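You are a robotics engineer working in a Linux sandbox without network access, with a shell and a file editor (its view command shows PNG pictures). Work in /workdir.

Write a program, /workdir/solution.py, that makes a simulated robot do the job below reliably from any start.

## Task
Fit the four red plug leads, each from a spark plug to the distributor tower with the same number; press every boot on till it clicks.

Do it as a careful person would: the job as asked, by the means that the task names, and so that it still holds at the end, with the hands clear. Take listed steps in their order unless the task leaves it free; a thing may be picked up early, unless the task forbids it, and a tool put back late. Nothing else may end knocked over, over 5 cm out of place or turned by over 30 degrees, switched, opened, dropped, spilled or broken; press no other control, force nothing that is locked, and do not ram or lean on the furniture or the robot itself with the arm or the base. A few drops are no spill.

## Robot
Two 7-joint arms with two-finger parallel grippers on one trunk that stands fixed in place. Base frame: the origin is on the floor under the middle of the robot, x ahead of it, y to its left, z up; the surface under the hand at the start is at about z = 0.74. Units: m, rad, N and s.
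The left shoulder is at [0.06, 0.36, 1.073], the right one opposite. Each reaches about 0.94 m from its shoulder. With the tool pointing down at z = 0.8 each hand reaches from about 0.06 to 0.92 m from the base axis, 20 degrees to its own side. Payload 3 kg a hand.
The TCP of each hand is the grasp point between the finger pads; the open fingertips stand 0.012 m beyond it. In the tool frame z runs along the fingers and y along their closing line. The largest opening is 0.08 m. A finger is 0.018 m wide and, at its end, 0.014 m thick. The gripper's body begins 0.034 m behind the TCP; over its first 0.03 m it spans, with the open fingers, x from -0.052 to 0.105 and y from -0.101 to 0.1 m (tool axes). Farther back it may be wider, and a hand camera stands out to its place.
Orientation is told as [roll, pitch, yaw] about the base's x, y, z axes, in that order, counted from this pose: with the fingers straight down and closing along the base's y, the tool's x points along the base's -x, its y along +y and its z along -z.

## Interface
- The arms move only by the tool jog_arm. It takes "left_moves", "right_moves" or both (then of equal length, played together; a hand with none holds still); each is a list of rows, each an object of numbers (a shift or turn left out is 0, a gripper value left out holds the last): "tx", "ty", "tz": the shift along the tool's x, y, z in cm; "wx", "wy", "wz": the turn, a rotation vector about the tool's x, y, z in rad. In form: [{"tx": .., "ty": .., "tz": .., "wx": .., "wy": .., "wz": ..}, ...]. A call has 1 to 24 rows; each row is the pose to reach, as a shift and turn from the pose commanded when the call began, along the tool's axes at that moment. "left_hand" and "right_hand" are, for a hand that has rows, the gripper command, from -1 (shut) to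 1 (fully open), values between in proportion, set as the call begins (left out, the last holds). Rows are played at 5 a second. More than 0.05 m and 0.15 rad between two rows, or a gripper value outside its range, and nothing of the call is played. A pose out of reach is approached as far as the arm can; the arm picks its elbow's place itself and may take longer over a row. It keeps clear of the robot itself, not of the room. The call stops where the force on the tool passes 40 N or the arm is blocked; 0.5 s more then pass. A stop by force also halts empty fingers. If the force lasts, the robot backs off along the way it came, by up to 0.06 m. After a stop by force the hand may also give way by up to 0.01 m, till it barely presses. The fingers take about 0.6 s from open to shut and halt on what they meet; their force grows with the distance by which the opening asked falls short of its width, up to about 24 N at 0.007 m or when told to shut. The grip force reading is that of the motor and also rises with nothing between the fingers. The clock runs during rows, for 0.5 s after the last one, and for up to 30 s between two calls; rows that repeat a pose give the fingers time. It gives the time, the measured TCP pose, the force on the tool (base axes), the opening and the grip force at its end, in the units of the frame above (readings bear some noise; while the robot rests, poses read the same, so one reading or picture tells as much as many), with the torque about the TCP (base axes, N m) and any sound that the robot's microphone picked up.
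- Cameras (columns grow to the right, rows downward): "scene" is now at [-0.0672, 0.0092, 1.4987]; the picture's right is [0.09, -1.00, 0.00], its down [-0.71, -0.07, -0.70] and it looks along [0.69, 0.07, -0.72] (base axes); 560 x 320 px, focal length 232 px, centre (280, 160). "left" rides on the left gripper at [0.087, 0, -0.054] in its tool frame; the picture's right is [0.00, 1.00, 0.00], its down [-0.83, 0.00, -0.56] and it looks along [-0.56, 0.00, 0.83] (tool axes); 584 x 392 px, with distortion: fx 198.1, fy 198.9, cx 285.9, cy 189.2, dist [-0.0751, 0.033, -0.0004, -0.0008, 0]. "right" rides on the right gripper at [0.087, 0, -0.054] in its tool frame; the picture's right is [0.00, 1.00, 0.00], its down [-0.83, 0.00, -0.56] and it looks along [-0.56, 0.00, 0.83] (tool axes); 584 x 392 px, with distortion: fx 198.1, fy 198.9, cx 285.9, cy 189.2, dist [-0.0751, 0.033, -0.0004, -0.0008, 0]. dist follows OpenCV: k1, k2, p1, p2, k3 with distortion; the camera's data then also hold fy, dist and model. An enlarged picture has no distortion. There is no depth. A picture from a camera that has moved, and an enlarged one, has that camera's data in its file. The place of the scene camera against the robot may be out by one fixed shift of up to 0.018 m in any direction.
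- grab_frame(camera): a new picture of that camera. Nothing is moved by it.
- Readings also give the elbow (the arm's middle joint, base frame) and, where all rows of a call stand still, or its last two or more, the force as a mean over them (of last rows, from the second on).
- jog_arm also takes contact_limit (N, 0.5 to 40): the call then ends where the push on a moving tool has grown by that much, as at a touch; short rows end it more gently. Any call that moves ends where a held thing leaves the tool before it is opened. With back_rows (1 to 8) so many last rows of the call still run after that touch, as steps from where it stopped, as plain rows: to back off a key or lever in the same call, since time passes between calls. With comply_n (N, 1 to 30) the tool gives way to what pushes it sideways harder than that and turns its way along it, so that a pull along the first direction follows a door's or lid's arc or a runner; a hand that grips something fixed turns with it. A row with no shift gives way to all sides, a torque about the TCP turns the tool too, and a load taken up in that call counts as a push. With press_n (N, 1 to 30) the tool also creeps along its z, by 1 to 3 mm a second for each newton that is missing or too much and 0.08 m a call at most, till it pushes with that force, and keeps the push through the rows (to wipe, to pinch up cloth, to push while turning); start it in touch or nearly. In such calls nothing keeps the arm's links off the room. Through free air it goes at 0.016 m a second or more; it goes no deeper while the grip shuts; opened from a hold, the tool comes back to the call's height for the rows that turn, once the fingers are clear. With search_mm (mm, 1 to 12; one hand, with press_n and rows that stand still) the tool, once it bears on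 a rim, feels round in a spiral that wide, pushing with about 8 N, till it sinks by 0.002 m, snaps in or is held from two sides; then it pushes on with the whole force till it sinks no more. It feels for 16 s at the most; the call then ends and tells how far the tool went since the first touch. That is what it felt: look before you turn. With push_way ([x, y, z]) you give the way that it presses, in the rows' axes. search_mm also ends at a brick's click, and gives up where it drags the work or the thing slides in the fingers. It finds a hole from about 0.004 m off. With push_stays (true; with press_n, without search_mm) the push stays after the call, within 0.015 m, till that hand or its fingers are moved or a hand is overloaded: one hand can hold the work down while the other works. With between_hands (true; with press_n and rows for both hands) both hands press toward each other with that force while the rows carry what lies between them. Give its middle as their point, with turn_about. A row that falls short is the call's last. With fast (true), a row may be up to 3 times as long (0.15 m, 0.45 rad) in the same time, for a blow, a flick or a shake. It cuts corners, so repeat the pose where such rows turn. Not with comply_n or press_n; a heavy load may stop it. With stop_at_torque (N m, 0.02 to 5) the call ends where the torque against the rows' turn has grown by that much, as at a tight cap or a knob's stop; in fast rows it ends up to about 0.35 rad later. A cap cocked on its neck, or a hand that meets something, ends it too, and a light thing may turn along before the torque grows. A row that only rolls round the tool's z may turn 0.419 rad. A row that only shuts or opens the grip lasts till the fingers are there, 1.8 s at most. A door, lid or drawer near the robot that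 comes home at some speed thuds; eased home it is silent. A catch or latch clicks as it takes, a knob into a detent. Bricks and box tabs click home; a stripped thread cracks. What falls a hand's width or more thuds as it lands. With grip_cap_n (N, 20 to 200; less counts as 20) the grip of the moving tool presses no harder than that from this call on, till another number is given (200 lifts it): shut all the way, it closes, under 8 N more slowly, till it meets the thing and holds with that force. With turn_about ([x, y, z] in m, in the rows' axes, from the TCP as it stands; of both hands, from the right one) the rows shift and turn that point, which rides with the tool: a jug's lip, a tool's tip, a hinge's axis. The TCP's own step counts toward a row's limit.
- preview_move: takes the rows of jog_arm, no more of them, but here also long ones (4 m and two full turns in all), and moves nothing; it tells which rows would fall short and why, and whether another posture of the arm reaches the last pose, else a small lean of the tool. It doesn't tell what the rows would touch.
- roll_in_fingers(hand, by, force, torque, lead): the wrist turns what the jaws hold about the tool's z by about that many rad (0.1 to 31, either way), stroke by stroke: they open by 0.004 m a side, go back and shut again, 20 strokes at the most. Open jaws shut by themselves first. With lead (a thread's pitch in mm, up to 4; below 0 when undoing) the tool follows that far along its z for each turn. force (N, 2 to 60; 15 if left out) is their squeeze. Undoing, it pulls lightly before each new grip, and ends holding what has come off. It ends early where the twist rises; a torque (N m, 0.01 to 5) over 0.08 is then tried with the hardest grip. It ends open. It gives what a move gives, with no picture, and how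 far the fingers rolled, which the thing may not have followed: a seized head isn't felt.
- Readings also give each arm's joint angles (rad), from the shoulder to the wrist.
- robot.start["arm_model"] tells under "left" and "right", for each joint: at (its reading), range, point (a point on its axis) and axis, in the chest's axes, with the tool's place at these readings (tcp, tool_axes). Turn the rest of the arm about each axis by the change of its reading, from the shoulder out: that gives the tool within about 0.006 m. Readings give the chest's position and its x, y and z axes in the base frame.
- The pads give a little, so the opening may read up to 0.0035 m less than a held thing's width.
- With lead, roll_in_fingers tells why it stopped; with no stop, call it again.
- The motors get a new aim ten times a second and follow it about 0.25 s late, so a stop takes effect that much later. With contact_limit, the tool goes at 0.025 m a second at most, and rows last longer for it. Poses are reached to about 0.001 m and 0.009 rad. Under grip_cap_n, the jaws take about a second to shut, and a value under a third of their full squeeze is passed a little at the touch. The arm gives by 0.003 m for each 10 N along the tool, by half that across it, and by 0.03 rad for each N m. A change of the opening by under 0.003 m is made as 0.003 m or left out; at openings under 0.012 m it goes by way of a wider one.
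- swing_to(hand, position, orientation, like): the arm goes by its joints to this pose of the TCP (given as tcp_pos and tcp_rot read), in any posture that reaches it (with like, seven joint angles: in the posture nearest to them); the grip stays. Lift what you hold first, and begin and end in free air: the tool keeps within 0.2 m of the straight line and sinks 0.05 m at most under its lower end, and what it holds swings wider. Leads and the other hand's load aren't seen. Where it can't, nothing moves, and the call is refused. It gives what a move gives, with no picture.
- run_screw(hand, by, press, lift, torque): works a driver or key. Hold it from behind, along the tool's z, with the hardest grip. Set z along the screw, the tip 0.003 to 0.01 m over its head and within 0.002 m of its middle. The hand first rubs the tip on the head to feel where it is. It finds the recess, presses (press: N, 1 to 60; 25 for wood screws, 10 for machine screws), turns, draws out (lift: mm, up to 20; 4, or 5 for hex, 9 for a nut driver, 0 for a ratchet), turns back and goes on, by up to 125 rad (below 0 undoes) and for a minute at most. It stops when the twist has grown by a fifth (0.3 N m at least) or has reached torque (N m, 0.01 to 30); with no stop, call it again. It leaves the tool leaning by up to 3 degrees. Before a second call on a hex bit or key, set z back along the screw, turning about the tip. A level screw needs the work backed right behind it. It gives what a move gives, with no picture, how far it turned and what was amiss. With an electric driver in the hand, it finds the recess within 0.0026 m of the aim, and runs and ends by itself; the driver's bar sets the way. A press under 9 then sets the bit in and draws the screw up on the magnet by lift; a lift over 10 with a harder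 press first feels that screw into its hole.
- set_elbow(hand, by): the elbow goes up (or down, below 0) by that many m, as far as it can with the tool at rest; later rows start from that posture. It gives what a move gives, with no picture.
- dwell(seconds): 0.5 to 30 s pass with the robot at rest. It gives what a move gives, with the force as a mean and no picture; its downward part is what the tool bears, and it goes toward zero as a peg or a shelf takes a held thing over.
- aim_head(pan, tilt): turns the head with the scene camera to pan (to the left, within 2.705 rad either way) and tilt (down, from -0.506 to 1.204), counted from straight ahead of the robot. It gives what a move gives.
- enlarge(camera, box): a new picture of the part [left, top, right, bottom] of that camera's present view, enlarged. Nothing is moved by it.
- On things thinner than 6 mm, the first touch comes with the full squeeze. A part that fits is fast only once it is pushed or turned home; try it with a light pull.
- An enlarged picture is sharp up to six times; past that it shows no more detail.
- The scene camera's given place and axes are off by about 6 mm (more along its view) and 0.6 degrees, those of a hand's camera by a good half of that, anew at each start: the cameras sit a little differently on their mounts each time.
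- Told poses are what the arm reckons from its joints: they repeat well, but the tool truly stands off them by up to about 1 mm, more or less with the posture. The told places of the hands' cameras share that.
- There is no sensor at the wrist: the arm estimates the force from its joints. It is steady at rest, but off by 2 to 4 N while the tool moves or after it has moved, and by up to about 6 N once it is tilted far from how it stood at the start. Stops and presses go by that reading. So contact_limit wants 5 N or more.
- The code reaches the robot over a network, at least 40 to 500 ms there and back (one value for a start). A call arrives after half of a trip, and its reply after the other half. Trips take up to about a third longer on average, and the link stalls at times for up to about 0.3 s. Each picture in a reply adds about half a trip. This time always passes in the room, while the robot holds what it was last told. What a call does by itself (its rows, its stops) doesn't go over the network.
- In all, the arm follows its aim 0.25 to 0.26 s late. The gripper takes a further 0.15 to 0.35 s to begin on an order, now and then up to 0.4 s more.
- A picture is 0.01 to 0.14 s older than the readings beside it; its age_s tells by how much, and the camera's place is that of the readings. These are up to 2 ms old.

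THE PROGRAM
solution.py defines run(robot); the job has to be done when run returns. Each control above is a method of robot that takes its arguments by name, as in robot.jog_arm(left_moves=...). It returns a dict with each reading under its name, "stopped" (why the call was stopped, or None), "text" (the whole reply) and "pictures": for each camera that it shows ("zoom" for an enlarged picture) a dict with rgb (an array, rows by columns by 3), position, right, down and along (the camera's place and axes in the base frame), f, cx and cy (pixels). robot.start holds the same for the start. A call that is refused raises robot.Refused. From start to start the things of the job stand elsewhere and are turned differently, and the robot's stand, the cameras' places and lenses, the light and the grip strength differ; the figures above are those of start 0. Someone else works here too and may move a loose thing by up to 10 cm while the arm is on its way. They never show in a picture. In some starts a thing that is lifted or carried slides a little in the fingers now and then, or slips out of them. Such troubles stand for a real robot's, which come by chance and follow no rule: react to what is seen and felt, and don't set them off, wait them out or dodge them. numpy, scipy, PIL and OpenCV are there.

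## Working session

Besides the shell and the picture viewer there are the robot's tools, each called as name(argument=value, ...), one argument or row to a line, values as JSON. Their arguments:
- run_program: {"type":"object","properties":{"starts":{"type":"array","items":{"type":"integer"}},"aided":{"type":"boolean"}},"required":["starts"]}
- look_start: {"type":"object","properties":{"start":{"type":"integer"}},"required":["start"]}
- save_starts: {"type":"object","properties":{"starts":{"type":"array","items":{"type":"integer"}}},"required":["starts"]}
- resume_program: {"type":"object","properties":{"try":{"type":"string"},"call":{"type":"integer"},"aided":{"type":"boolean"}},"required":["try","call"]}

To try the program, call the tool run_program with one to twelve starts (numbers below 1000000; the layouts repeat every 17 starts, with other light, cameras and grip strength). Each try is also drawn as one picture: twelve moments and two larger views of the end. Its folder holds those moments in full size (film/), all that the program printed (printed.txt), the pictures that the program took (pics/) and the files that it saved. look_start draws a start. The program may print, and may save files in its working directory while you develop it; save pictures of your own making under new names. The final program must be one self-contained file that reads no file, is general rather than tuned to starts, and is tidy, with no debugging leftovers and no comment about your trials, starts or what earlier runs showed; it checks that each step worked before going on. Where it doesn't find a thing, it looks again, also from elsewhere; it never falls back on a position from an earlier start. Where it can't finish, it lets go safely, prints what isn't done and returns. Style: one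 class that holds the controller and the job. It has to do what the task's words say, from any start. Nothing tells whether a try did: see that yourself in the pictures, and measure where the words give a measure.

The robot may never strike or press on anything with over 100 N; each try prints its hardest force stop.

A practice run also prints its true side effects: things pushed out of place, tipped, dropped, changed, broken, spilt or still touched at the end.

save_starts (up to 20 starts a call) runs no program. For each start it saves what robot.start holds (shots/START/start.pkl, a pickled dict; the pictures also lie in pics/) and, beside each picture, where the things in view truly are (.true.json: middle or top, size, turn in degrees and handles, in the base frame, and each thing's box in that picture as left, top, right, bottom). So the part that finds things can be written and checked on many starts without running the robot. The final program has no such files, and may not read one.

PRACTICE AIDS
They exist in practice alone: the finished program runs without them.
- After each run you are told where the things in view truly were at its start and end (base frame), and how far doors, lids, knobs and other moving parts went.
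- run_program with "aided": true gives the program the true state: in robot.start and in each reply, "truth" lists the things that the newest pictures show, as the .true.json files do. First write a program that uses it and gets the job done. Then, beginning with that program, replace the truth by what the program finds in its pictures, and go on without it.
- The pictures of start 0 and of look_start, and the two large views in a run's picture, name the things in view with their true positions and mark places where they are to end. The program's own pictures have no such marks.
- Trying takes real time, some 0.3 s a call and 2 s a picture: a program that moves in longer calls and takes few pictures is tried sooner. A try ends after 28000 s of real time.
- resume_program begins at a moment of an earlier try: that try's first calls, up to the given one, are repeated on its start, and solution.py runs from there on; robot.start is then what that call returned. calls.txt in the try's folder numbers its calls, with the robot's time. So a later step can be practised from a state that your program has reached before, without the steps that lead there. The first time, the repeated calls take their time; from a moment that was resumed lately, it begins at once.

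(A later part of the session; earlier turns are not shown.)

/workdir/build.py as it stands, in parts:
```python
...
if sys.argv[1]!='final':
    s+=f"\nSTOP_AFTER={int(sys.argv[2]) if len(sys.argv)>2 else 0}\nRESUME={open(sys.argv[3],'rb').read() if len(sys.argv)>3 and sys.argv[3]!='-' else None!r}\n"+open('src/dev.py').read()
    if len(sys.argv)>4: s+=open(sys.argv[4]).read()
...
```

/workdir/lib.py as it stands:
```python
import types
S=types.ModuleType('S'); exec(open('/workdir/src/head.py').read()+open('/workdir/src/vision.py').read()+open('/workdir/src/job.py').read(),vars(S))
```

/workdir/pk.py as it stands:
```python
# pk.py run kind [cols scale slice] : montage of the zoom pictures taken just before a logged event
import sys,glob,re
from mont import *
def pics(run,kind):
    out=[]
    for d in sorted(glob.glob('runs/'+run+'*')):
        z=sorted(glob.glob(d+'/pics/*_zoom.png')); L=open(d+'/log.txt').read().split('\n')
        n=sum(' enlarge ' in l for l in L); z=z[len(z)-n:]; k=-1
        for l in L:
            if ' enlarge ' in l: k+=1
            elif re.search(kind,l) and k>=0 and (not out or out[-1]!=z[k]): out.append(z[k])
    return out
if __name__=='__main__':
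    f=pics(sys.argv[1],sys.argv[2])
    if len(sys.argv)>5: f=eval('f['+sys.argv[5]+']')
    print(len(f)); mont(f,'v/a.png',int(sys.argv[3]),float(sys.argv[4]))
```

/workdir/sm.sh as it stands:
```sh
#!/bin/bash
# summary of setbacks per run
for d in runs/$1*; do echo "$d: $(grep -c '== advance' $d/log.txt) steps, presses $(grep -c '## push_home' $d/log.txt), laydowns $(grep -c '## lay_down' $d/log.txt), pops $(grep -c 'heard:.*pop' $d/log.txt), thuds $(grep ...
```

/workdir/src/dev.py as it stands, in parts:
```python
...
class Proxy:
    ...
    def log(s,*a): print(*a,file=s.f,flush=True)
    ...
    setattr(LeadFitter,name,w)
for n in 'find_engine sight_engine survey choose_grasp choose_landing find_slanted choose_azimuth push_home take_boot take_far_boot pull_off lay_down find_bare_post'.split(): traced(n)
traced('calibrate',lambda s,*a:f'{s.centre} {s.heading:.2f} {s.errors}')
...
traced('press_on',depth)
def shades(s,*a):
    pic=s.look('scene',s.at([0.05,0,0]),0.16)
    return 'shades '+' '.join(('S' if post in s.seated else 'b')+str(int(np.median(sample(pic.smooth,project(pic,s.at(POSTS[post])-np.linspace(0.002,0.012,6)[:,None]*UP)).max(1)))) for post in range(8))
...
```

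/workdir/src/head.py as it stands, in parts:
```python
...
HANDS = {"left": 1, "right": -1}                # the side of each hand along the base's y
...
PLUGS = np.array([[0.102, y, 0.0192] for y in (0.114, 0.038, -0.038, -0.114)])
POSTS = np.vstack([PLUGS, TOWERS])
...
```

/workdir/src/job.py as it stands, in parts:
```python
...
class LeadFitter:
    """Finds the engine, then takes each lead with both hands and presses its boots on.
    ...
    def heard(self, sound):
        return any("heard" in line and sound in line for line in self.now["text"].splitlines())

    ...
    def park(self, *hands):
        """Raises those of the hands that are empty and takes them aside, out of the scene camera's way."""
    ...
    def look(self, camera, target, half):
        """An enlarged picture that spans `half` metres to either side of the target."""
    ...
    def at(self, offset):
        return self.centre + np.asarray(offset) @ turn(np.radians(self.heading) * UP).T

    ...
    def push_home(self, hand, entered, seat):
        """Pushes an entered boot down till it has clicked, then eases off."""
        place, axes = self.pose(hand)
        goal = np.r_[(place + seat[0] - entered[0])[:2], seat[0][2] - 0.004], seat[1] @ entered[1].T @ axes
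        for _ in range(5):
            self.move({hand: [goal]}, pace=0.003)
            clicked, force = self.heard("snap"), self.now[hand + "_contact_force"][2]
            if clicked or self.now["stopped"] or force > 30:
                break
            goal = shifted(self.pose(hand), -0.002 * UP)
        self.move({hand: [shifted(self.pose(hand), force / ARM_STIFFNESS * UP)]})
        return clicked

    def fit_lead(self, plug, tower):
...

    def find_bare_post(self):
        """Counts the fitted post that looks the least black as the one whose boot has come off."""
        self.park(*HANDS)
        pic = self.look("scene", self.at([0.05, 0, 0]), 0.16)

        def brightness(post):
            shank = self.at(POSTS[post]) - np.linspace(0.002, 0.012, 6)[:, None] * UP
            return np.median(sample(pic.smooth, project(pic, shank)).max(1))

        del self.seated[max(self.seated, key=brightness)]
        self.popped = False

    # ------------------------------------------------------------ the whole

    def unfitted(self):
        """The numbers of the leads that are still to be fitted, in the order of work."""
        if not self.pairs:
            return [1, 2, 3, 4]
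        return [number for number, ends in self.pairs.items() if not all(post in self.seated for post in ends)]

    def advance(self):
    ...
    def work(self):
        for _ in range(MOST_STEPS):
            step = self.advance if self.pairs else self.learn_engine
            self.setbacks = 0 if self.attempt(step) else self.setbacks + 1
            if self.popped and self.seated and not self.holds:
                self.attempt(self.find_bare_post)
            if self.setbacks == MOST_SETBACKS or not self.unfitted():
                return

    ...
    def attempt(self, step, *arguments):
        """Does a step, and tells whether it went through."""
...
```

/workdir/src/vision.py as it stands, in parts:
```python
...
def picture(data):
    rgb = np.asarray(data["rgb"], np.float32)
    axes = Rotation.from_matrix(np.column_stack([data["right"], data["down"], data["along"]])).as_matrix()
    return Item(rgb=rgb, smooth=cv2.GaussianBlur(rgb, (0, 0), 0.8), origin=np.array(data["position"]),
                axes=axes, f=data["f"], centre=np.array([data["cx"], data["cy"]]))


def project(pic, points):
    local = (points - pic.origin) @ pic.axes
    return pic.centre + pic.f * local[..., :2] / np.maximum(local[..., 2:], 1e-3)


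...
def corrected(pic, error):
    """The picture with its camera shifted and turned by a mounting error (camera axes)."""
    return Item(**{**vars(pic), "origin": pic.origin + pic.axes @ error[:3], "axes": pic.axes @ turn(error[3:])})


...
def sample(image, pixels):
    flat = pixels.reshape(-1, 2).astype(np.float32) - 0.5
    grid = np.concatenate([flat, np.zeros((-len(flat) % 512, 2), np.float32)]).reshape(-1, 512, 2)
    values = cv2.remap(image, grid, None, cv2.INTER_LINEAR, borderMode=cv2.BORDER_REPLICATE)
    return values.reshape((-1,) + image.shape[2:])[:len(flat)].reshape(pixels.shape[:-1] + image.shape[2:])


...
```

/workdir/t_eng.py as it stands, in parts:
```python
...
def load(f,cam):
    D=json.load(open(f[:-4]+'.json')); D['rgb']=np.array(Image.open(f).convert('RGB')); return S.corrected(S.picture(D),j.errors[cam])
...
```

run_program(
  starts=[129,131,132,133,134,135,144,149],
)

```text
start 129: the program ran to its end; ended at 303 s after 196 calls; force stops 0; side effects: none; picture: runs/036_start129/film.png
truly, at the start (base frame, m): plug lead middle [0.47, 0.088, 0.745]; lead boot middle [0.475, 0.274, 0.749], turned -1.0 degrees; lead boot middle [0.463, -0.099, 0.749], turned 177.0 degrees; plug lead middle [0.518, 0.013, 0.745]; lead boot middle [0.523, 0.2, 0.749], turned -1.0 degrees; lead boot middle [0.512, -0.174, 0.749], turned 177.0 degrees; plug lead middle [0.561, 0.026, 0.745]; lead boot middle [0.561, 0.213, 0.749], turned 0.0 degrees; lead boot middle [0.561, -0.161, 0.749], turned 179.0 degrees; plug lead middle [0.603, 0.006, 0.745]; lead boot middle [0.613, 0.193, 0.751], turned -154.0 degrees; lead boot middle [0.587, -0.18, 0.751], turned -38.0 degrees; red tape gun middle [0.602, 0.424, 0.769], turned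 10.0 degrees; sold label middle [0.808, 0.36, 0.815], turned -90.0 degrees; caliper pad middle [0.615, -0.495, 0.78], turned -90.0 degrees; caliper pad middle [0.567, -0.495, 0.78], turned -90.0 degrees
truly, at the end (base frame, m): plug lead middle [0.724, 0.018, 0.959]; lead boot middle [0.684, 0.054, 0.864], turned -73.0 degrees; lead boot middle [0.763, -0.008, 0.856], turned -103.0 degrees; plug lead middle [0.726, -0.033, 0.957]; lead boot middle [0.684, 0.007, 0.863], turned 27.0 degrees; lead boot middle [0.763, -0.084, 0.856], turned -104.0 degrees; plug lead middle [0.704, 0.039, 0.957]; lead boot middle [0.763, 0.068, 0.856], turned -73.0 degrees; lead boot middle [0.638, 0.007, 0.863], turned -116.0 degrees; plug lead middle [0.697, 0.102, 0.955]; lead boot middle [0.763, 0.144, 0.857], turned 116.0 degrees; lead boot middle [0.638, 0.053, 0.864], turned -22.0 degrees; red tape gun middle [0.602, 0.424, 0.769], turned 10.0 degrees; sold label middle [0.808, 0.36, 0.815], turned -90.0 degrees; caliper pad middle [0.615, -0.495, 0.78], turned -90.0 degrees; caliper pad middle [0.567, -0.495, 0.78], turned -90.0 degrees
truly, parts that move: shipping carton right wall turns from 90 (shut) to 0 (open) degrees: 2 at the start, 2 to 2 on the way, 2 at the end
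All four leads are fitted.

start 131: the program ran to its end; ended at 305 s after 200 calls; force stops 0; side effects: none; picture: runs/036_start131/film.png
truly, at the start (base frame, m): plug lead middle [0.512, -0.029, 0.748]; lead boot middle [0.486, 0.154, 0.75], turned 14.0 degrees; lead boot middle [0.512, -0.216, 0.75], turned -179.0 degrees; plug lead middle [0.516, 0.04, 0.748]; lead boot middle [0.493, 0.226, 0.749], turned 3.0 degrees; lead boot middle [0.553, -0.143, 0.749], turned -165.0 degrees; plug lead middle [0.593, -0.06, 0.745]; lead boot middle [0.606, 0.127, 0.749], turned -3.0 degrees; lead boot middle [0.58, -0.247, 0.749], turned 175.0 degrees; plug lead middle [0.654, 0.034, 0.745]; lead boot middle [0.643, 0.22, 0.749], turned 4.0 degrees; lead boot middle [0.664, -0.153, 0.749], turned -178.0 degrees; red tape gun middle [0.652, 0.374, 0.769], turned 10.0 degrees; sold label middle [0.858, 0.31, 0.815], turned -90.0 degrees; label feeder middle [0.884, 0.31, 0.777], turned -90.0 degrees; caliper pad middle [0.617, -0.545, 0.78], turned -90.0 degrees
truly, at the end (base frame, m): plug lead middle [0.774, -0.026, 0.957]; lead boot middle [0.734, 0.004, 0.863], turned 17.0 degrees; lead boot middle [0.813, -0.058, 0.856], turned 166.0 degrees; plug lead middle [0.772, -0.094, 0.959]; lead boot middle [0.734, -0.043, 0.863], turned -82.0 degrees; lead boot middle [0.813, -0.135, 0.857], turned -17.0 degrees; plug lead middle [0.752, -0.009, 0.957]; lead boot middle [0.813, 0.018, 0.856], turned -76.0 degrees; lead boot middle [0.688, -0.043, 0.863], turned -106.0 degrees; plug lead middle [0.756, 0.047, 0.954]; lead boot middle [0.813, 0.094, 0.856], turned -65.0 degrees; lead boot middle [0.688, 0.003, 0.863], turned 150.0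 degrees; red tape gun middle [0.652, 0.374, 0.769], turned 10.0 degrees; sold label middle [0.858, 0.31, 0.815], turned -90.0 degrees; caliper pad middle [0.665, -0.545, 0.78], turned -90.0 degrees; caliper pad middle [0.617, -0.545, 0.78], turned -90.0 degrees
truly, parts that move: shipping carton right wall turns from 90 (shut) to 0 (open) degrees: 2 at the start, 2 to 2 on the way, 2 at the end; shipping carton right top flap turns from 90 (shut) to 0 (open) degrees: -0 at the start, -0 to -0 on the way, -0 at the end
All four leads are fitted.

start 132: the program ran to its end; ended at 416 s after 212 calls; force stops 0; side effects: none; picture: runs/036_start132/film.png
truly, at the start (base frame, m): plug lead middle [0.516, -0.025, 0.745]; lead boot middle [0.497, 0.161, 0.749], turned 6.0 degrees; lead boot middle [0.535, -0.211, 0.749], turned -175.0 degrees; plug lead middle [0.57, 0.01, 0.745]; lead boot middle [0.566, 0.197, 0.749], turned 2.0 degrees; lead boot middle [0.574, -0.177, 0.749], turned -180.0 degrees; plug lead middle [0.697, -0.027, 0.749]; lead boot middle [0.713, 0.158, 0.75], turned -176.0 degrees; lead boot middle [0.713, -0.213, 0.75], turned -12.0 degrees; plug lead middle [0.657, 0.007, 0.745]; lead boot middle [0.657, 0.194, 0.749], turned 0.0 degrees; lead boot middle [0.656, -0.18, 0.749], turned 179.0 degrees; red tape gun middle [0.652, 0.374, 0.769], turned 10.0 degrees; sold label middle [0.858, 0.31, 0.815], turned -90.0 degrees
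truly, at the end (base frame, m): plug lead middle [0.774, -0.031, 0.959]; lead boot middle [0.734, 0.004, 0.863], turned -72.0 degrees; lead boot middle [0.813, -0.058, 0.856], turned -103.0 degrees; plug lead middle [0.777, -0.084, 0.957]; lead boot middle [0.734, -0.043, 0.863], turned 19.0 degrees; lead boot middle [0.813, -0.134, 0.856], turned -112.0 degrees; plug lead middle [0.748, 0.052, 0.955]; lead boot middle [0.813, 0.095, 0.856], turned 116.0 degrees; lead boot middle [0.688, 0.003, 0.863], turned -32.0 degrees; plug lead middle [0.754, -0.009, 0.957]; lead boot middle [0.813, 0.019, 0.856], turned -75.0 degrees; lead boot middle [0.688, -0.043, 0.864], turned -117.0 degrees; red tape gun middle [0.652, 0.374, 0.769], turned 10.0 degrees; sold label middle [0.858, 0.31, 0.815], turned -90.0 degrees; caliper pad middle [0.665, -0.545, 0.78], turned -90.0 degrees; caliper pad middle [0.617, -0.545, 0.78], turned -90.0 degrees
truly, parts that move: shipping carton right wall turns from 90 (shut) to 0 (open) degrees: 2 at the start, 2 to 2 on the way, 2 at the end; shipping carton right top flap turns from 90 (shut) to 0 (open) degrees: -0 at the start, -0 to -0 on the way, -0 at the end
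All four leads are fitted.

start 133: the program ran to its end; ended at 370 s after 219 calls; force stops 0; side effects: none; picture: runs/036_start133/film.png
truly, at the start (base frame, m): plug lead middle [0.462, -0.027, 0.745]; lead boot middle [0.461, 0.16, 0.749], turned 1.0 degrees; lead boot middle [0.464, -0.214, 0.749], turned 180.0 degrees; plug lead middle [0.508, -0.023, 0.745]; lead boot middle [0.499, 0.164, 0.749], turned 3.0 degrees; lead boot middle [0.516, -0.21, 0.749], turned -178.0 degrees; plug lead middle [0.553, -0.054, 0.745]; lead boot middle [0.549, 0.133, 0.749], turned 2.0 degrees; lead boot middle [0.557, -0.241, 0.749], turned -180.0 degrees; plug lead middle [0.606, -0.024, 0.745]; lead boot middle [0.654, 0.155, 0.749], turned -21.0 degrees; lead boot middle [0.593, -0.21, 0.749], turned -177.0 degrees; red tape gun middle [0.602, 0.324, 0.769], turned 10.0 degrees; sold label middle [0.808, 0.26, 0.815], turned -90.0 degrees; caliper pad middle [0.567, -0.595, 0.78], turned -90.0 degrees; caliper pad middle [0.615, -0.595, 0.78], turned -90.0 degrees
truly, at the end (base frame, m): plug lead middle [0.724, -0.08, 0.959]; lead boot middle [0.684, -0.046, 0.863], turned -89.0 degrees; lead boot middle [0.763, -0.108, 0.856], turned -98.0 degrees; plug lead middle [0.703, -0.06, 0.957]; lead boot middle [0.763, -0.032, 0.856], turned -86.0 degrees; lead boot middle [0.638, -0.093, 0.863], turned -123.0 degrees; plug lead middle [0.726, -0.135, 0.957]; lead boot middle [0.684, -0.093, 0.863], turned 12.0 degrees; lead boot middle [0.763, -0.184, 0.856], turned -107.0 degrees; plug lead middle [0.706, -0.003, 0.954]; lead boot middle [0.763, 0.044, 0.856], turned -63.0 degrees; lead boot middle [0.638, -0.047, 0.863], turned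 149.0 degrees; red tape gun middle [0.602, 0.324, 0.769], turned 10.0 degrees; sold label middle [0.808, 0.26, 0.815], turned -90.0 degrees; caliper pad middle [0.615, -0.595, 0.78], turned -90.0 degrees; caliper pad middle [0.567, -0.595, 0.78], turned -90.0 degrees
truly, parts that move: shipping carton right wall turns from 90 (shut) to 0 (open) degrees: 2 at the start, 2 to 2 on the way, 2 at the end; shipping carton right bottom flap turns from 90 (shut) to 0 (open) degrees: -0 at the start, -0 to -0 on the way, -0 at the end
Setback: the free boot of the lead does not stand as it should.
All four leads are fitted.

start 134: the program ran to its end; ended at 306 s after 198 calls; force stops 0; side effects: none; picture: runs/036_start134/film.png
truly, at the start (base frame, m): plug lead middle [0.459, -0.005, 0.745]; lead boot middle [0.433, 0.18, 0.749], turned 8.0 degrees; lead boot middle [0.484, -0.191, 0.749], turned -173.0 degrees; plug lead middle [0.528, 0.102, 0.745]; lead boot middle [0.528, 0.288, 0.749], turned 2.0 degrees; lead boot middle [0.508, -0.084, 0.749], turned 170.0 degrees; plug lead middle [0.533, 0.124, 0.752]; lead boot middle [0.548, 0.31, 0.749], turned -12.0 degrees; lead boot middle [0.544, -0.062, 0.75], turned -171.0 degrees; plug lead middle [0.566, 0.054, 0.747]; lead boot middle [0.662, 0.212, 0.75], turned -47.0 degrees; lead boot middle [0.522, -0.124, 0.751], turned -172.0 degrees; red tape gun middle [0.602, 0.424, 0.769], turned 10.0 degrees; sold label middle [0.808, 0.36, 0.815], turned -90.0 degrees; label feeder middle [0.834, 0.36, 0.777], turned -90.0 degrees; pad shim middle [0.665, -0.495, 0.786], turned -90.0 degrees
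truly, at the end (base frame, m): plug lead middle [0.724, 0.02, 0.959]; lead boot middle [0.684, 0.053, 0.863], turned -84.0 degrees; lead boot middle [0.763, -0.008, 0.856], turned -94.0 degrees; plug lead middle [0.703, 0.041, 0.957]; lead boot middle [0.763, 0.068, 0.856], turned -83.0 degrees; lead boot middle [0.638, 0.007, 0.863], turned -105.0 degrees; plug lead middle [0.699, 0.101, 0.955]; lead boot middle [0.763, 0.144, 0.856], turned 104.0 degrees; lead boot middle [0.638, 0.053, 0.864], turned -10.0 degrees; plug lead middle [0.724, -0.043, 0.957]; lead boot middle [0.684, 0.007, 0.864], turned 167.0 degrees; lead boot middle [0.763, -0.084, 0.856], turned 107.0 degrees; red tape gun middle [0.602, 0.424, 0.769], turned 10.0 degrees; sold label middle [0.808, 0.36, 0.815], turned -90.0 degrees; caliper pad middle [0.615, -0.495, 0.78], turned -90.0 degrees; caliper pad middle [0.567, -0.495, 0.78], turned -90.0 degrees
truly, parts that move: shipping carton right wall turns from 90 (shut) to 0 (open) degrees: 2 at the start, 2 to 2 on the way, 2 at the end; shipping carton right top flap turns from 90 (shut) to 0 (open) degrees: -0 at the start, -0 to -0 on the way, -0 at the end
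All four leads are fitted.

start 135: the program ran to its end; ended at 310 s after 196 calls; force stops 0; side effects: none; picture: runs/036_start135/film.png
truly, at the start (base frame, m): plug lead middle [0.491, -0.034, 0.745]; lead boot middle [0.495, 0.153, 0.749], turned -1.0 degrees; lead boot middle [0.486, -0.221, 0.749], turned 178.0 degrees; plug lead middle [0.544, -0.059, 0.745]; lead boot middle [0.559, 0.127, 0.749], turned -4.0 degrees; lead boot middle [0.529, -0.246, 0.749], turned 175.0 degrees; plug lead middle [0.59, 0.007, 0.745]; lead boot middle [0.573, 0.194, 0.749], turned 6.0 degrees; lead boot middle [0.606, -0.179, 0.749], turned -176.0 degrees; plug lead middle [0.641, -0.025, 0.745]; lead boot middle [0.633, 0.162, 0.749], turned 3.0 degrees; lead boot middle [0.649, -0.212, 0.749], turned -178.0 degrees; red tape gun middle [0.652, 0.374, 0.769], turned 10.0 degrees; sold label middle [0.858, 0.31, 0.815], turned -90.0 degrees; caliper pad middle [0.617, -0.545, 0.78], turned -90.0 degrees; label feeder middle [0.884, 0.31, 0.777], turned -90.0 degrees
truly, at the end (base frame, m): plug lead middle [0.775, -0.031, 0.959]; lead boot middle [0.734, 0.003, 0.863], turned -75.0 degrees; lead boot middle [0.813, -0.058, 0.856], turned -109.0 degrees; plug lead middle [0.776, -0.083, 0.958]; lead boot middle [0.734, -0.042, 0.864], turned 18.0 degrees; lead boot middle [0.813, -0.134, 0.856], turned -105.0 degrees; plug lead middle [0.753, -0.01, 0.957]; lead boot middle [0.813, 0.018, 0.856], turned -80.0 degrees; lead boot middle [0.688, -0.043, 0.863], turned -111.0 degrees; plug lead middle [0.756, 0.048, 0.954]; lead boot middle [0.813, 0.095, 0.856], turned -72.0 degrees; lead boot middle [0.688, 0.003, 0.863], turned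 160.0 degrees; red tape gun middle [0.652, 0.374, 0.769], turned 10.0 degrees; sold label middle [0.858, 0.31, 0.815], turned -90.0 degrees; caliper pad middle [0.665, -0.545, 0.78], turned -90.0 degrees; caliper pad middle [0.617, -0.545, 0.78], turned -90.0 degrees
truly, parts that move: shipping carton right wall turns from 90 (shut) to 0 (open) degrees: 2 at the start, 2 to 2 on the way, 2 at the end; shipping carton right bottom flap turns from 90 (shut) to 0 (open) degrees: -0 at the start, -0 to -0 on the way, -0 at the end
All four leads are fitted.

start 144: the program ran to its end; ended at 328 s after 212 calls; force stops 0; side effects: none; picture: runs/036_start144/film.png
truly, at the start (base frame, m): plug lead middle [0.498, 0.039, 0.745]; lead boot middle [0.5, 0.226, 0.749], turned 0.0 degrees; lead boot middle [0.496, -0.149, 0.749], turned 179.0 degrees; plug lead middle [0.553, 0.012, 0.745]; lead boot middle [0.54, 0.199, 0.749], turned 4.0 degrees; lead boot middle [0.565, -0.175, 0.749], turned -177.0 degrees; plug lead middle [0.602, -0.058, 0.745]; lead boot middle [0.606, 0.129, 0.749], turned -1.0 degrees; lead boot middle [0.597, -0.245, 0.749], turned 178.0 degrees; plug lead middle [0.695, -0.015, 0.751]; lead boot middle [0.723, 0.17, 0.749], turned 171.0 degrees; lead boot middle [0.69, -0.202, 0.75], turned -1.0 degrees; red tape gun middle [0.652, 0.374, 0.769], turned 10.0 degrees; caliper pad middle [0.617, -0.545, 0.78], turned -90.0 degrees
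truly, at the end (base frame, m): plug lead middle [0.774, -0.029, 0.959]; lead boot middle [0.734, 0.004, 0.863], turned -73.0 degrees; lead boot middle [0.813, -0.058, 0.856], turned -107.0 degrees; plug lead middle [0.776, -0.085, 0.958]; lead boot middle [0.734, -0.043, 0.863], turned 3.0 degrees; lead boot middle [0.813, -0.134, 0.857], turned -96.0 degrees; plug lead middle [0.753, -0.007, 0.957]; lead boot middle [0.813, 0.019, 0.856], turned -74.0 degrees; lead boot middle [0.688, -0.043, 0.864], turned -110.0 degrees; plug lead middle [0.747, 0.053, 0.955]; lead boot middle [0.813, 0.095, 0.856], turned 167.0 degrees; lead boot middle [0.688, 0.003, 0.863], turned -77.0 degrees; red tape gun middle [0.652, 0.374, 0.769], turned 10.0 degrees; sold label middle [0.858, 0.31, 0.815], turned -90.0 degrees; caliper pad middle [0.665, -0.545, 0.78], turned -90.0 degrees; caliper pad middle [0.617, -0.545, 0.78], turned -90.0 degrees
truly, parts that move: shipping carton right wall turns from 90 (shut) to 0 (open) degrees: 2 at the start, 2 to 2 on the way, 2 at the end
All four leads are fitted.

start 149: the program ran to its end; ended at 331 s after 216 calls; force stops 0; side effects: none; picture: runs/036_start149/film.png
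truly, at the start (base frame, m): plug lead middle [0.516, -0.025, 0.745]; lead boot middle [0.497, 0.161, 0.749], turned 6.0 degrees; lead boot middle [0.535, -0.211, 0.749], turned -175.0 degrees; plug lead middle [0.57, 0.01, 0.745]; lead boot middle [0.566, 0.197, 0.749], turned 2.0 degrees; lead boot middle [0.574, -0.177, 0.749], turned -180.0 degrees; plug lead middle [0.697, -0.027, 0.749]; lead boot middle [0.713, 0.158, 0.75], turned -176.0 degrees; lead boot middle [0.713, -0.213, 0.75], turned -12.0 degrees; plug lead middle [0.657, 0.007, 0.745]; lead boot middle [0.657, 0.194, 0.749], turned 0.0 degrees; lead boot middle [0.656, -0.18, 0.749], turned 179.0 degrees; red tape gun middle [0.652, 0.374, 0.769], turned 10.0 degrees; sold label middle [0.858, 0.31, 0.815], turned -90.0 degrees; caliper pad middle [0.617, -0.545, 0.78], turned -90.0 degrees; caliper pad middle [0.665, -0.545, 0.78], turned -90.0 degrees
truly, at the end (base frame, m): plug lead middle [0.774, -0.032, 0.958]; lead boot middle [0.734, 0.004, 0.863], turned -72.0 degrees; lead boot middle [0.813, -0.058, 0.856], turned -120.0 degrees; plug lead middle [0.775, -0.086, 0.958]; lead boot middle [0.734, -0.043, 0.863], turned 3.0 degrees; lead boot middle [0.813, -0.134, 0.856], turned -92.0 degrees; plug lead middle [0.747, 0.053, 0.955]; lead boot middle [0.813, 0.095, 0.856], turned 121.0 degrees; lead boot middle [0.688, 0.003, 0.863], turned -32.0 degrees; plug lead middle [0.755, -0.014, 0.958]; lead boot middle [0.813, 0.018, 0.857], turned -74.0 degrees; lead boot middle [0.688, -0.043, 0.863], turned -124.0 degrees; red tape gun middle [0.652, 0.374, 0.769], turned 10.0 degrees; sold label middle [0.858, 0.31, 0.815], turned -90.0 degrees; caliper pad middle [0.665, -0.545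, 0.78], turned -90.0 degrees; caliper pad middle [0.617, -0.545, 0.78], turned -90.0 degrees
truly, parts that move: shipping carton right wall turns from 90 (shut) to 0 (open) degrees: 2 at the start, 2 to 2 on the way, 2 at the end; shipping carton right top flap turns from 90 (shut) to 0 (open) degrees: -0 at the start, -0 to -0 on the way, -0 at the end
Setback: the free boot of the lead does not stand as it should.
All four leads are fitted.
```

```bash
cd /workdir && ./sm.sh 036 | grep -v 'does not stand'; grep -h '## choose_grasp' runs/036*/log.txt | grep -v 'lean=45 skew=0' | sed 's/floor=0.7400//; s/.*boot=//' | cut -c1-150; grep -ho 'depth [-0-9.]*' runs/036*/log.txt | awk '{print $2}' | sort -n | tr '\n' ' '; grep -ho 'shades.*cpu' runs/036*/log.txt
```

```text
runs/036_start129: 12 steps, presses 8, laydowns 0, pops 0, thuds 0, minlean 35.3
runs/036_start131: 12 steps, presses 8, laydowns 0, pops 0, thuds 0, minlean 39.5
runs/036_start132: 14 steps, presses 8, laydowns 1, pops 0, thuds 0, minlean 31.3
runs/036_start133: 15 steps, presses 8, laydowns 1, pops 0, thuds 0, minlean 43.7
runs/036_start134: 12 steps, presses 8, laydowns 0, pops 0, thuds 0, minlean 36.3
runs/036_start135: 12 steps, presses 8, laydowns 0, pops 0, thuds 0, minlean 42.9
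runs/036_start144: 14 steps, presses 8, laydowns 1, pops 0, thuds 0, minlean 38.8
runs/036_start149: 15 steps, presses 8, laydowns 1, pops 0, thuds 0, minlean 34.1
{mouth=[0.561  0.2372 0.7495] out=[-0.0105  0.9999  0.    ]  share=1.0000} hand=left lean=45 skew=-15 opening=0.0420 worth=0.0027}  cpu 0.4
{mouth=[ 0.5902 -0.2046  0.7495] out=[-0.0231 -0.9997  0.    ]  share=1.0000} hand=right lean=45 skew=15 opening=0.0420 worth=0.0025}  cpu 0.2
{mouth=[0.6419 0.2447 0.7495] out=[-0.0931  0.9957  0.    ]  share=1.0000} hand=left lean=45 skew=-15 opening=0.0420 worth=0.0024}  cpu 0.2
{mouth=[0.6592 0.2177 0.7495] out=[0.0088 1.     0.    ]  share=1.0000} hand=left lean=45 skew=-15 opening=0.0420 worth=0.0023}  cpu 0.4
{mouth=[ 0.7213 -0.2364  0.7495] out=[ 0.2542 -0.9672  0.    ]  share=1.0000} hand=right lean=-15 skew=-15 opening=0.0420 worth=-0.0034}  cpu 0.2
{mouth=[ 0.5963 -0.2341  0.7495] out=[ 0.0797 -0.9968  0.    ]  share=1.0000} hand=right lean=0 skew=0 opening=0.0360 worth=0.0002}  cpu 0.2
{mouth=[ 0.5251 -0.1483  0.7495] out=[ 0.0675 -0.9977  0.    ]  share=0.9394} hand=right lean=45 skew=15 opening=0.0420 worth=0.0031}  cpu 0.6
{mouth=[0.6333 0.1873 0.7495] out=[-0.0755  0.9971  0.    ]  share=1.0000} hand=left lean=45 skew=-15 opening=0.0420 worth=0.0025}  cpu 0.2
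{mouth=[ 0.6922 -0.2258  0.7495] out=[ 0.0151 -0.9999  0.    ]  share=1.0000} hand=right lean=0 skew=-15 opening=0.0420 worth=-0.0026}  cpu 0.2
{mouth=[0.6583 0.2181 0.7495] out=[0.0082 1.     0.    ]  share=1.0000} hand=left lean=45 skew=-15 opening=0.0420 worth=0.0023}  cpu 0.4
{mouth=[ 0.7212 -0.2366  0.7495] out=[ 0.2441 -0.9698  0.    ]  share=1.0000} hand=right lean=-15 skew=-15 opening=0.0420 worth=-0.0038}  cpu 0.2
-0.6 -0.4 -0.3 -0.2 -0.1 -0.1 -0.0 -0.0 -0.0 0.0 0.0 0.1 0.1 0.2 0.3 0.4 0.5 0.5 0.6 0.6 0.6 0.6 0.6 0.6 0.7 0.7 0.7 0.8 0.8 0.8 0.8 0.9 0.9 0.9 0.9 0.9 0.9 1.0 1.0 1.0 1.0 1.0 1.0 1.1 1.1 1.1 1.2 1.2 1.2 1.2 1.2 1.3 1.3 1.3 1.4 1.4 1.4 1.4 1.4 1.5 1.5 1.6 1.7 1.8 shades b187 b191 S29 b185 S29 b93 b102 b104 cpu
shades b188 b189 S28 S29 S29 S28 b102 b103 cpu
shades b186 S27 S28 S30 S27 S127 b101 S33 cpu
shades S29 S149 S28 S29 S123 S120 S32 S32 cpu
shades b205 b208 S32 b194 S33 b100 b114 b111 cpu
shades b207 b206 S32 S31 S33 S31 b114 b115 cpu
shades b200 S31 S32 S31 S32 S33 b112 S36 cpu
shades S33 S30 S30 S32 S139 S34 S36 S36 cpu
shades b243 b245 S43 b232 S43 b124 b141 b144 cpu
shades b244 b243 S42 S42 S43 S42 b142 b147 cpu
shades b240 S40 S42 S41 S41 S126 b141 S48 cpu
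shades S44 S44 S42 S43 S184 S118 S48 S48 cpu
shades b204 b208 S32 b193 S33 b99 b112 b112 cpu
shades b207 b202 S30 S31 S32 S31 b112 b112 cpu
shades b205 S31 S168 S31 S33 S28 b111 S35 cpu
shades S33 S31 S166 S32 S130 S25 S35 S34 cpu
shades b193 b195 S31 b192 S30 b93 b104 b102 cpu
shades b196 b193 S30 S30 S30 S30 b104 b101 cpu
shades b193 S29 S29 S30 S29 S136 b104 S34 cpu
shades S30 S148 S28 S31 S127 S136 S33 S34 cpu
shades b216 b220 S35 b206 S38 b112 b126 b123 cpu
shades b221 b218 S34 S34 S38 S36 b124 b122 cpu
shades b214 S36 S34 S34 S36 S44 b124 S40 cpu
shades S36 S36 S35 S36 S161 S43 S41 S40 cpu
shades b221 b211 S35 b206 S37 b113 b123 b121 cpu
shades b220 b213 S34 S35 S36 S35 b121 b118 cpu
shades b214 S35 S33 S34 S36 S75 b120 S40 cpu
shades S36 S36 S33 S36 S156 S72 S40 S39 cpu
shades b183 b184 S31 b183 S28 b91 b100 b99 cpu
shades b186 b183 S28 S28 S29 S29 b100 b99 cpu
shades b179 S29 S29 S28 S27 S93 b97 S32 cpu
shades S28 S30 S28 S29 S126 S88 S32 S32 cpu
```

```bash
cd /workdir && cat > t_bare.py <<'E'
from lib import S
import numpy as np,pickle,json,glob,re
from PIL import Image
from pk import pics
for d in sorted(glob.glob('runs/036*')):
    st=pickle.load(open(sorted(glob.glob(d+'/state*.pkl'))[0],'rb'))
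    j=S.LeadFitter.__new__(S.LeadFitter); vars(j).update(st)
    marks=re.findall(r'shades (.*) cpu',open(d+'/log.txt').read())
    for f,m in zip(pics(d[5:],'shades'),marks):
        D=json.load(open(f[:-4]+'.json')); D['rgb']=np.array(Image.open(f).convert('RGB')); pic=S.corrected(S.picture(D),j.errors['scene'])
        patch=np.mgrid[0:1,-0.003:0.003:5j,-0.015:-0.003:7j].reshape(3,-1).T
        v=np.array([np.percentile(S.sample(pic.smooth,S.project(pic,j.at(t+patch))).max(1),10) for t in S.POSTS])
        s=np.array([x[0]=='S' for x in m.split()])
        print(d[-3:],np.round(v[s]/v[s].min(),1),np.round(v[~s]/v[s].min(),1))
E
python3 t_bare.py; python3 pk.py 036 shades 4 0.7 '3::4'
```

```text
129 [1. 1.] [4.8 4.7 4.8 2.8 3.1 3.1]
129 [1. 1. 1. 1.] [4.8 5.  3.2 3. ]
129 [1.  1.  1.  1.  1.4 1.2] [5.1 3.3]
129 [1.  2.3 1.  1.1 1.3 1.3 1.2 1.2] []
131 [1. 1.] [5.2 5.2 4.9 2.6 3.2 2.9]
131 [1.  1.  1.1 1.1] [5.6 5.7 3.4 3.2]
131 [1.1 1.2 1.1 1.1 1.  1.2] [5.7 3.4]
131 [1.2 1.1 1.1 1.1 1.6 1.  1.3 1.2] []
132 [1. 1.] [4.6 4.6 4.5 2.3 3.  2.7]
132 [1.  1.  1.1 1. ] [4.8 4.7 3.2 2.9]
132 [1.  1.1 1.  1.1 1.3 1.2] [5.  3.2]
132 [1.1 1.  1.  1.  1.5 1.2 1.2 1.1] []
133 [1. 1.] [4.9 4.7 4.8 2.7 3.1 3. ]
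133 [1.  1.  1.1 1. ] [5.  5.2 3.3 3.1]
133 [1.2 4.2 1.2 1.2 1.  1.3] [5.8 3.8]
133 [1.3 1.3 4.  1.3 1.5 1.  1.5 1.4] []
134 [1. 1.] [4.6 4.5 4.6 2.4 3.  2.8]
134 [1. 1. 1. 1.] [4.9 4.9 3.1 2.9]
134 [1.  1.  1.1 1.  1.6 1.1] [5.  3.2]
134 [1.1 2.  1.  1.1 1.2 1.6 1.2 1.1] []
135 [1.  1.1] [5.1 5.  4.8 2.6 3.1 2.9]
135 [1.  1.  1.1 1. ] [5.1 5.2 3.2 3.1]
135 [1.1 1.1 1.  1.1 1.  1.2] [5.2 3.4]
135 [1.1 1.1 1.1 1.1 1.7 1.  1.3 1.2] []
144 [1.  1.1] [4.8 4.6 4.6 2.5 3.2 2.9]
144 [1.  1.  1.1 1. ] [5.3 4.7 3.3 3. ]
144 [1.1 1.  1.  1.1 1.1 1.2] [5.  3.3]
144 [1.1 1.1 1.  1.1 1.6 1.1 1.3 1.2] []
149 [1. 1.] [4.6 4.6 5.1 2.7 3.  2.9]
149 [1. 1. 1. 1.] [5.  4.7 3.2 3.1]
149 [1.1 1.1 1.  1.  1.2 1.2] [5.  3.2]
149 [1.  1.  1.  1.1 1.5 1.1 1.2 1.1] []
8
```

View /workdir/v/a.png

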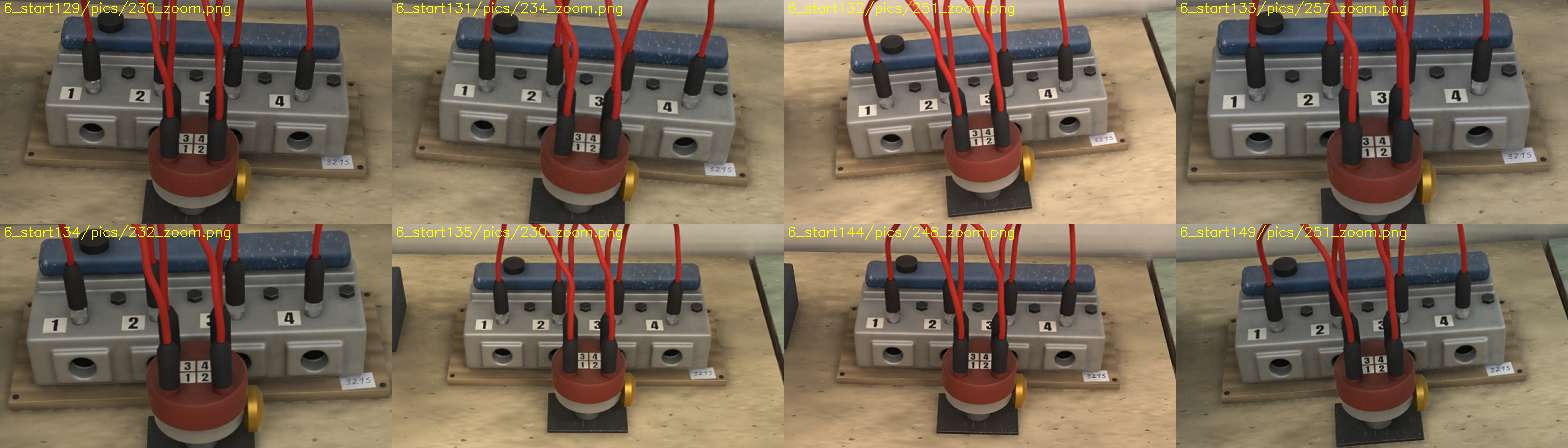

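```bash
cd /workdir && sed -i 's/\.max(1),10) for t in S.POSTS/[:,int(k<4)],10) for k,t in enumerate(S.POSTS)/' t_bare.py && python3 t_bare.py | python3 -c "
import sys,re
a=[];b=[]
for l in sys.stdin:
    x,y=re.findall(r'\[(.*?)\]',l); a+=map(float,x.split()); b+=map(float,y.split())
print(max(a),min(b))"
python3 - <<'E'
def rep(a,b):
    global s
    assert s.count(a)==1,a
    s=s.replace(a,b)
s=open('src/job.py').read()
a=s.index("    def find_bare_post"); b=s.index("    # ------------------------------------------------------------ the whole")
s=s[:a]+'''    def find_bare_posts(self):
        """Strikes off the fitted posts that show their own colour, white or red, instead of a black boot."""
        self.park(*HANDS)
        pic = self.look("scene", self.at([0.05, 0, 0]), 0.16)
        shank = np.mgrid[0:1, -0.003:0.003:5j, -0.015:-0.003:7j].reshape(3, -1).T
        shades = {}
        for post in self.seated:
            red, green, _ = np.percentile(sample(pic.smooth, project(pic, self.at(POSTS[post] + shank))), 10, axis=0)
            shades[post] = green if post < len(PLUGS) else red
        for post, shade in shades.items():
            if shade > 2.1 * min(shades.values()):
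                del self.seated[post]
        self.popped = False

'''+s[b:]
rep("self.attempt(self.find_bare_post)","self.attempt(self.find_bare_posts)")
rep('''        """Pushes an entered boot down till it has clicked, then eases off."""''','''        """Pushes an entered boot down and eases off; tells whether it clicked without the hand being stopped."""''')
rep('''            clicked, force = self.heard("snap"), self.now[hand + "_contact_force"][2]
            if clicked or self.now["stopped"] or force > 30:
''','''            clicked, stopped, force = self.heard("snap"), self.now["stopped"], self.now[hand + "_contact_force"][2]
            if clicked or stopped or force > 30:
''')
rep("        return clicked\n","        return clicked and not stopped\n")
open('src/job.py','w').write(s)
s=open('src/dev.py').read()
rep("find_bare_post'","find_bare_posts fit_lead'")
a=s.index("def shades"); b=s.index("_adv=")
s=s[:a]+s[b:]
open('src/dev.py','w').write(s)
E
```

```text
1.9 2.5
```

```bash
cd /workdir && wc -l src/*.py && cat build.py
```

```text
   64 src/dev.py
   74 src/head.py
  605 src/job.py
  390 src/vision.py
 1133 total
# usage: build.py final | build.py dev [stop_after] [state.pkl|-] [experiment.py]
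import sys
s=open('src/head.py').read().rstrip('\n')+'\n\n\n'+open('src/vision.py').read().rstrip('\n')+'\n'+open('src/job.py').read()
if sys.argv[1]!='final':
    s+=f"\nSTOP_AFTER={int(sys.argv[2]) if len(sys.argv)>2 else 0}\nRESUME={open(sys.argv[3],'rb').read() if len(sys.argv)>3 and sys.argv[3]!='-' else None!r}\n"+open('src/dev.py').read()
    if len(sys.argv)>4: s+=open(sys.argv[4]).read()
open('solution.py','w').write(s); compile(s,'solution.py','exec')
```

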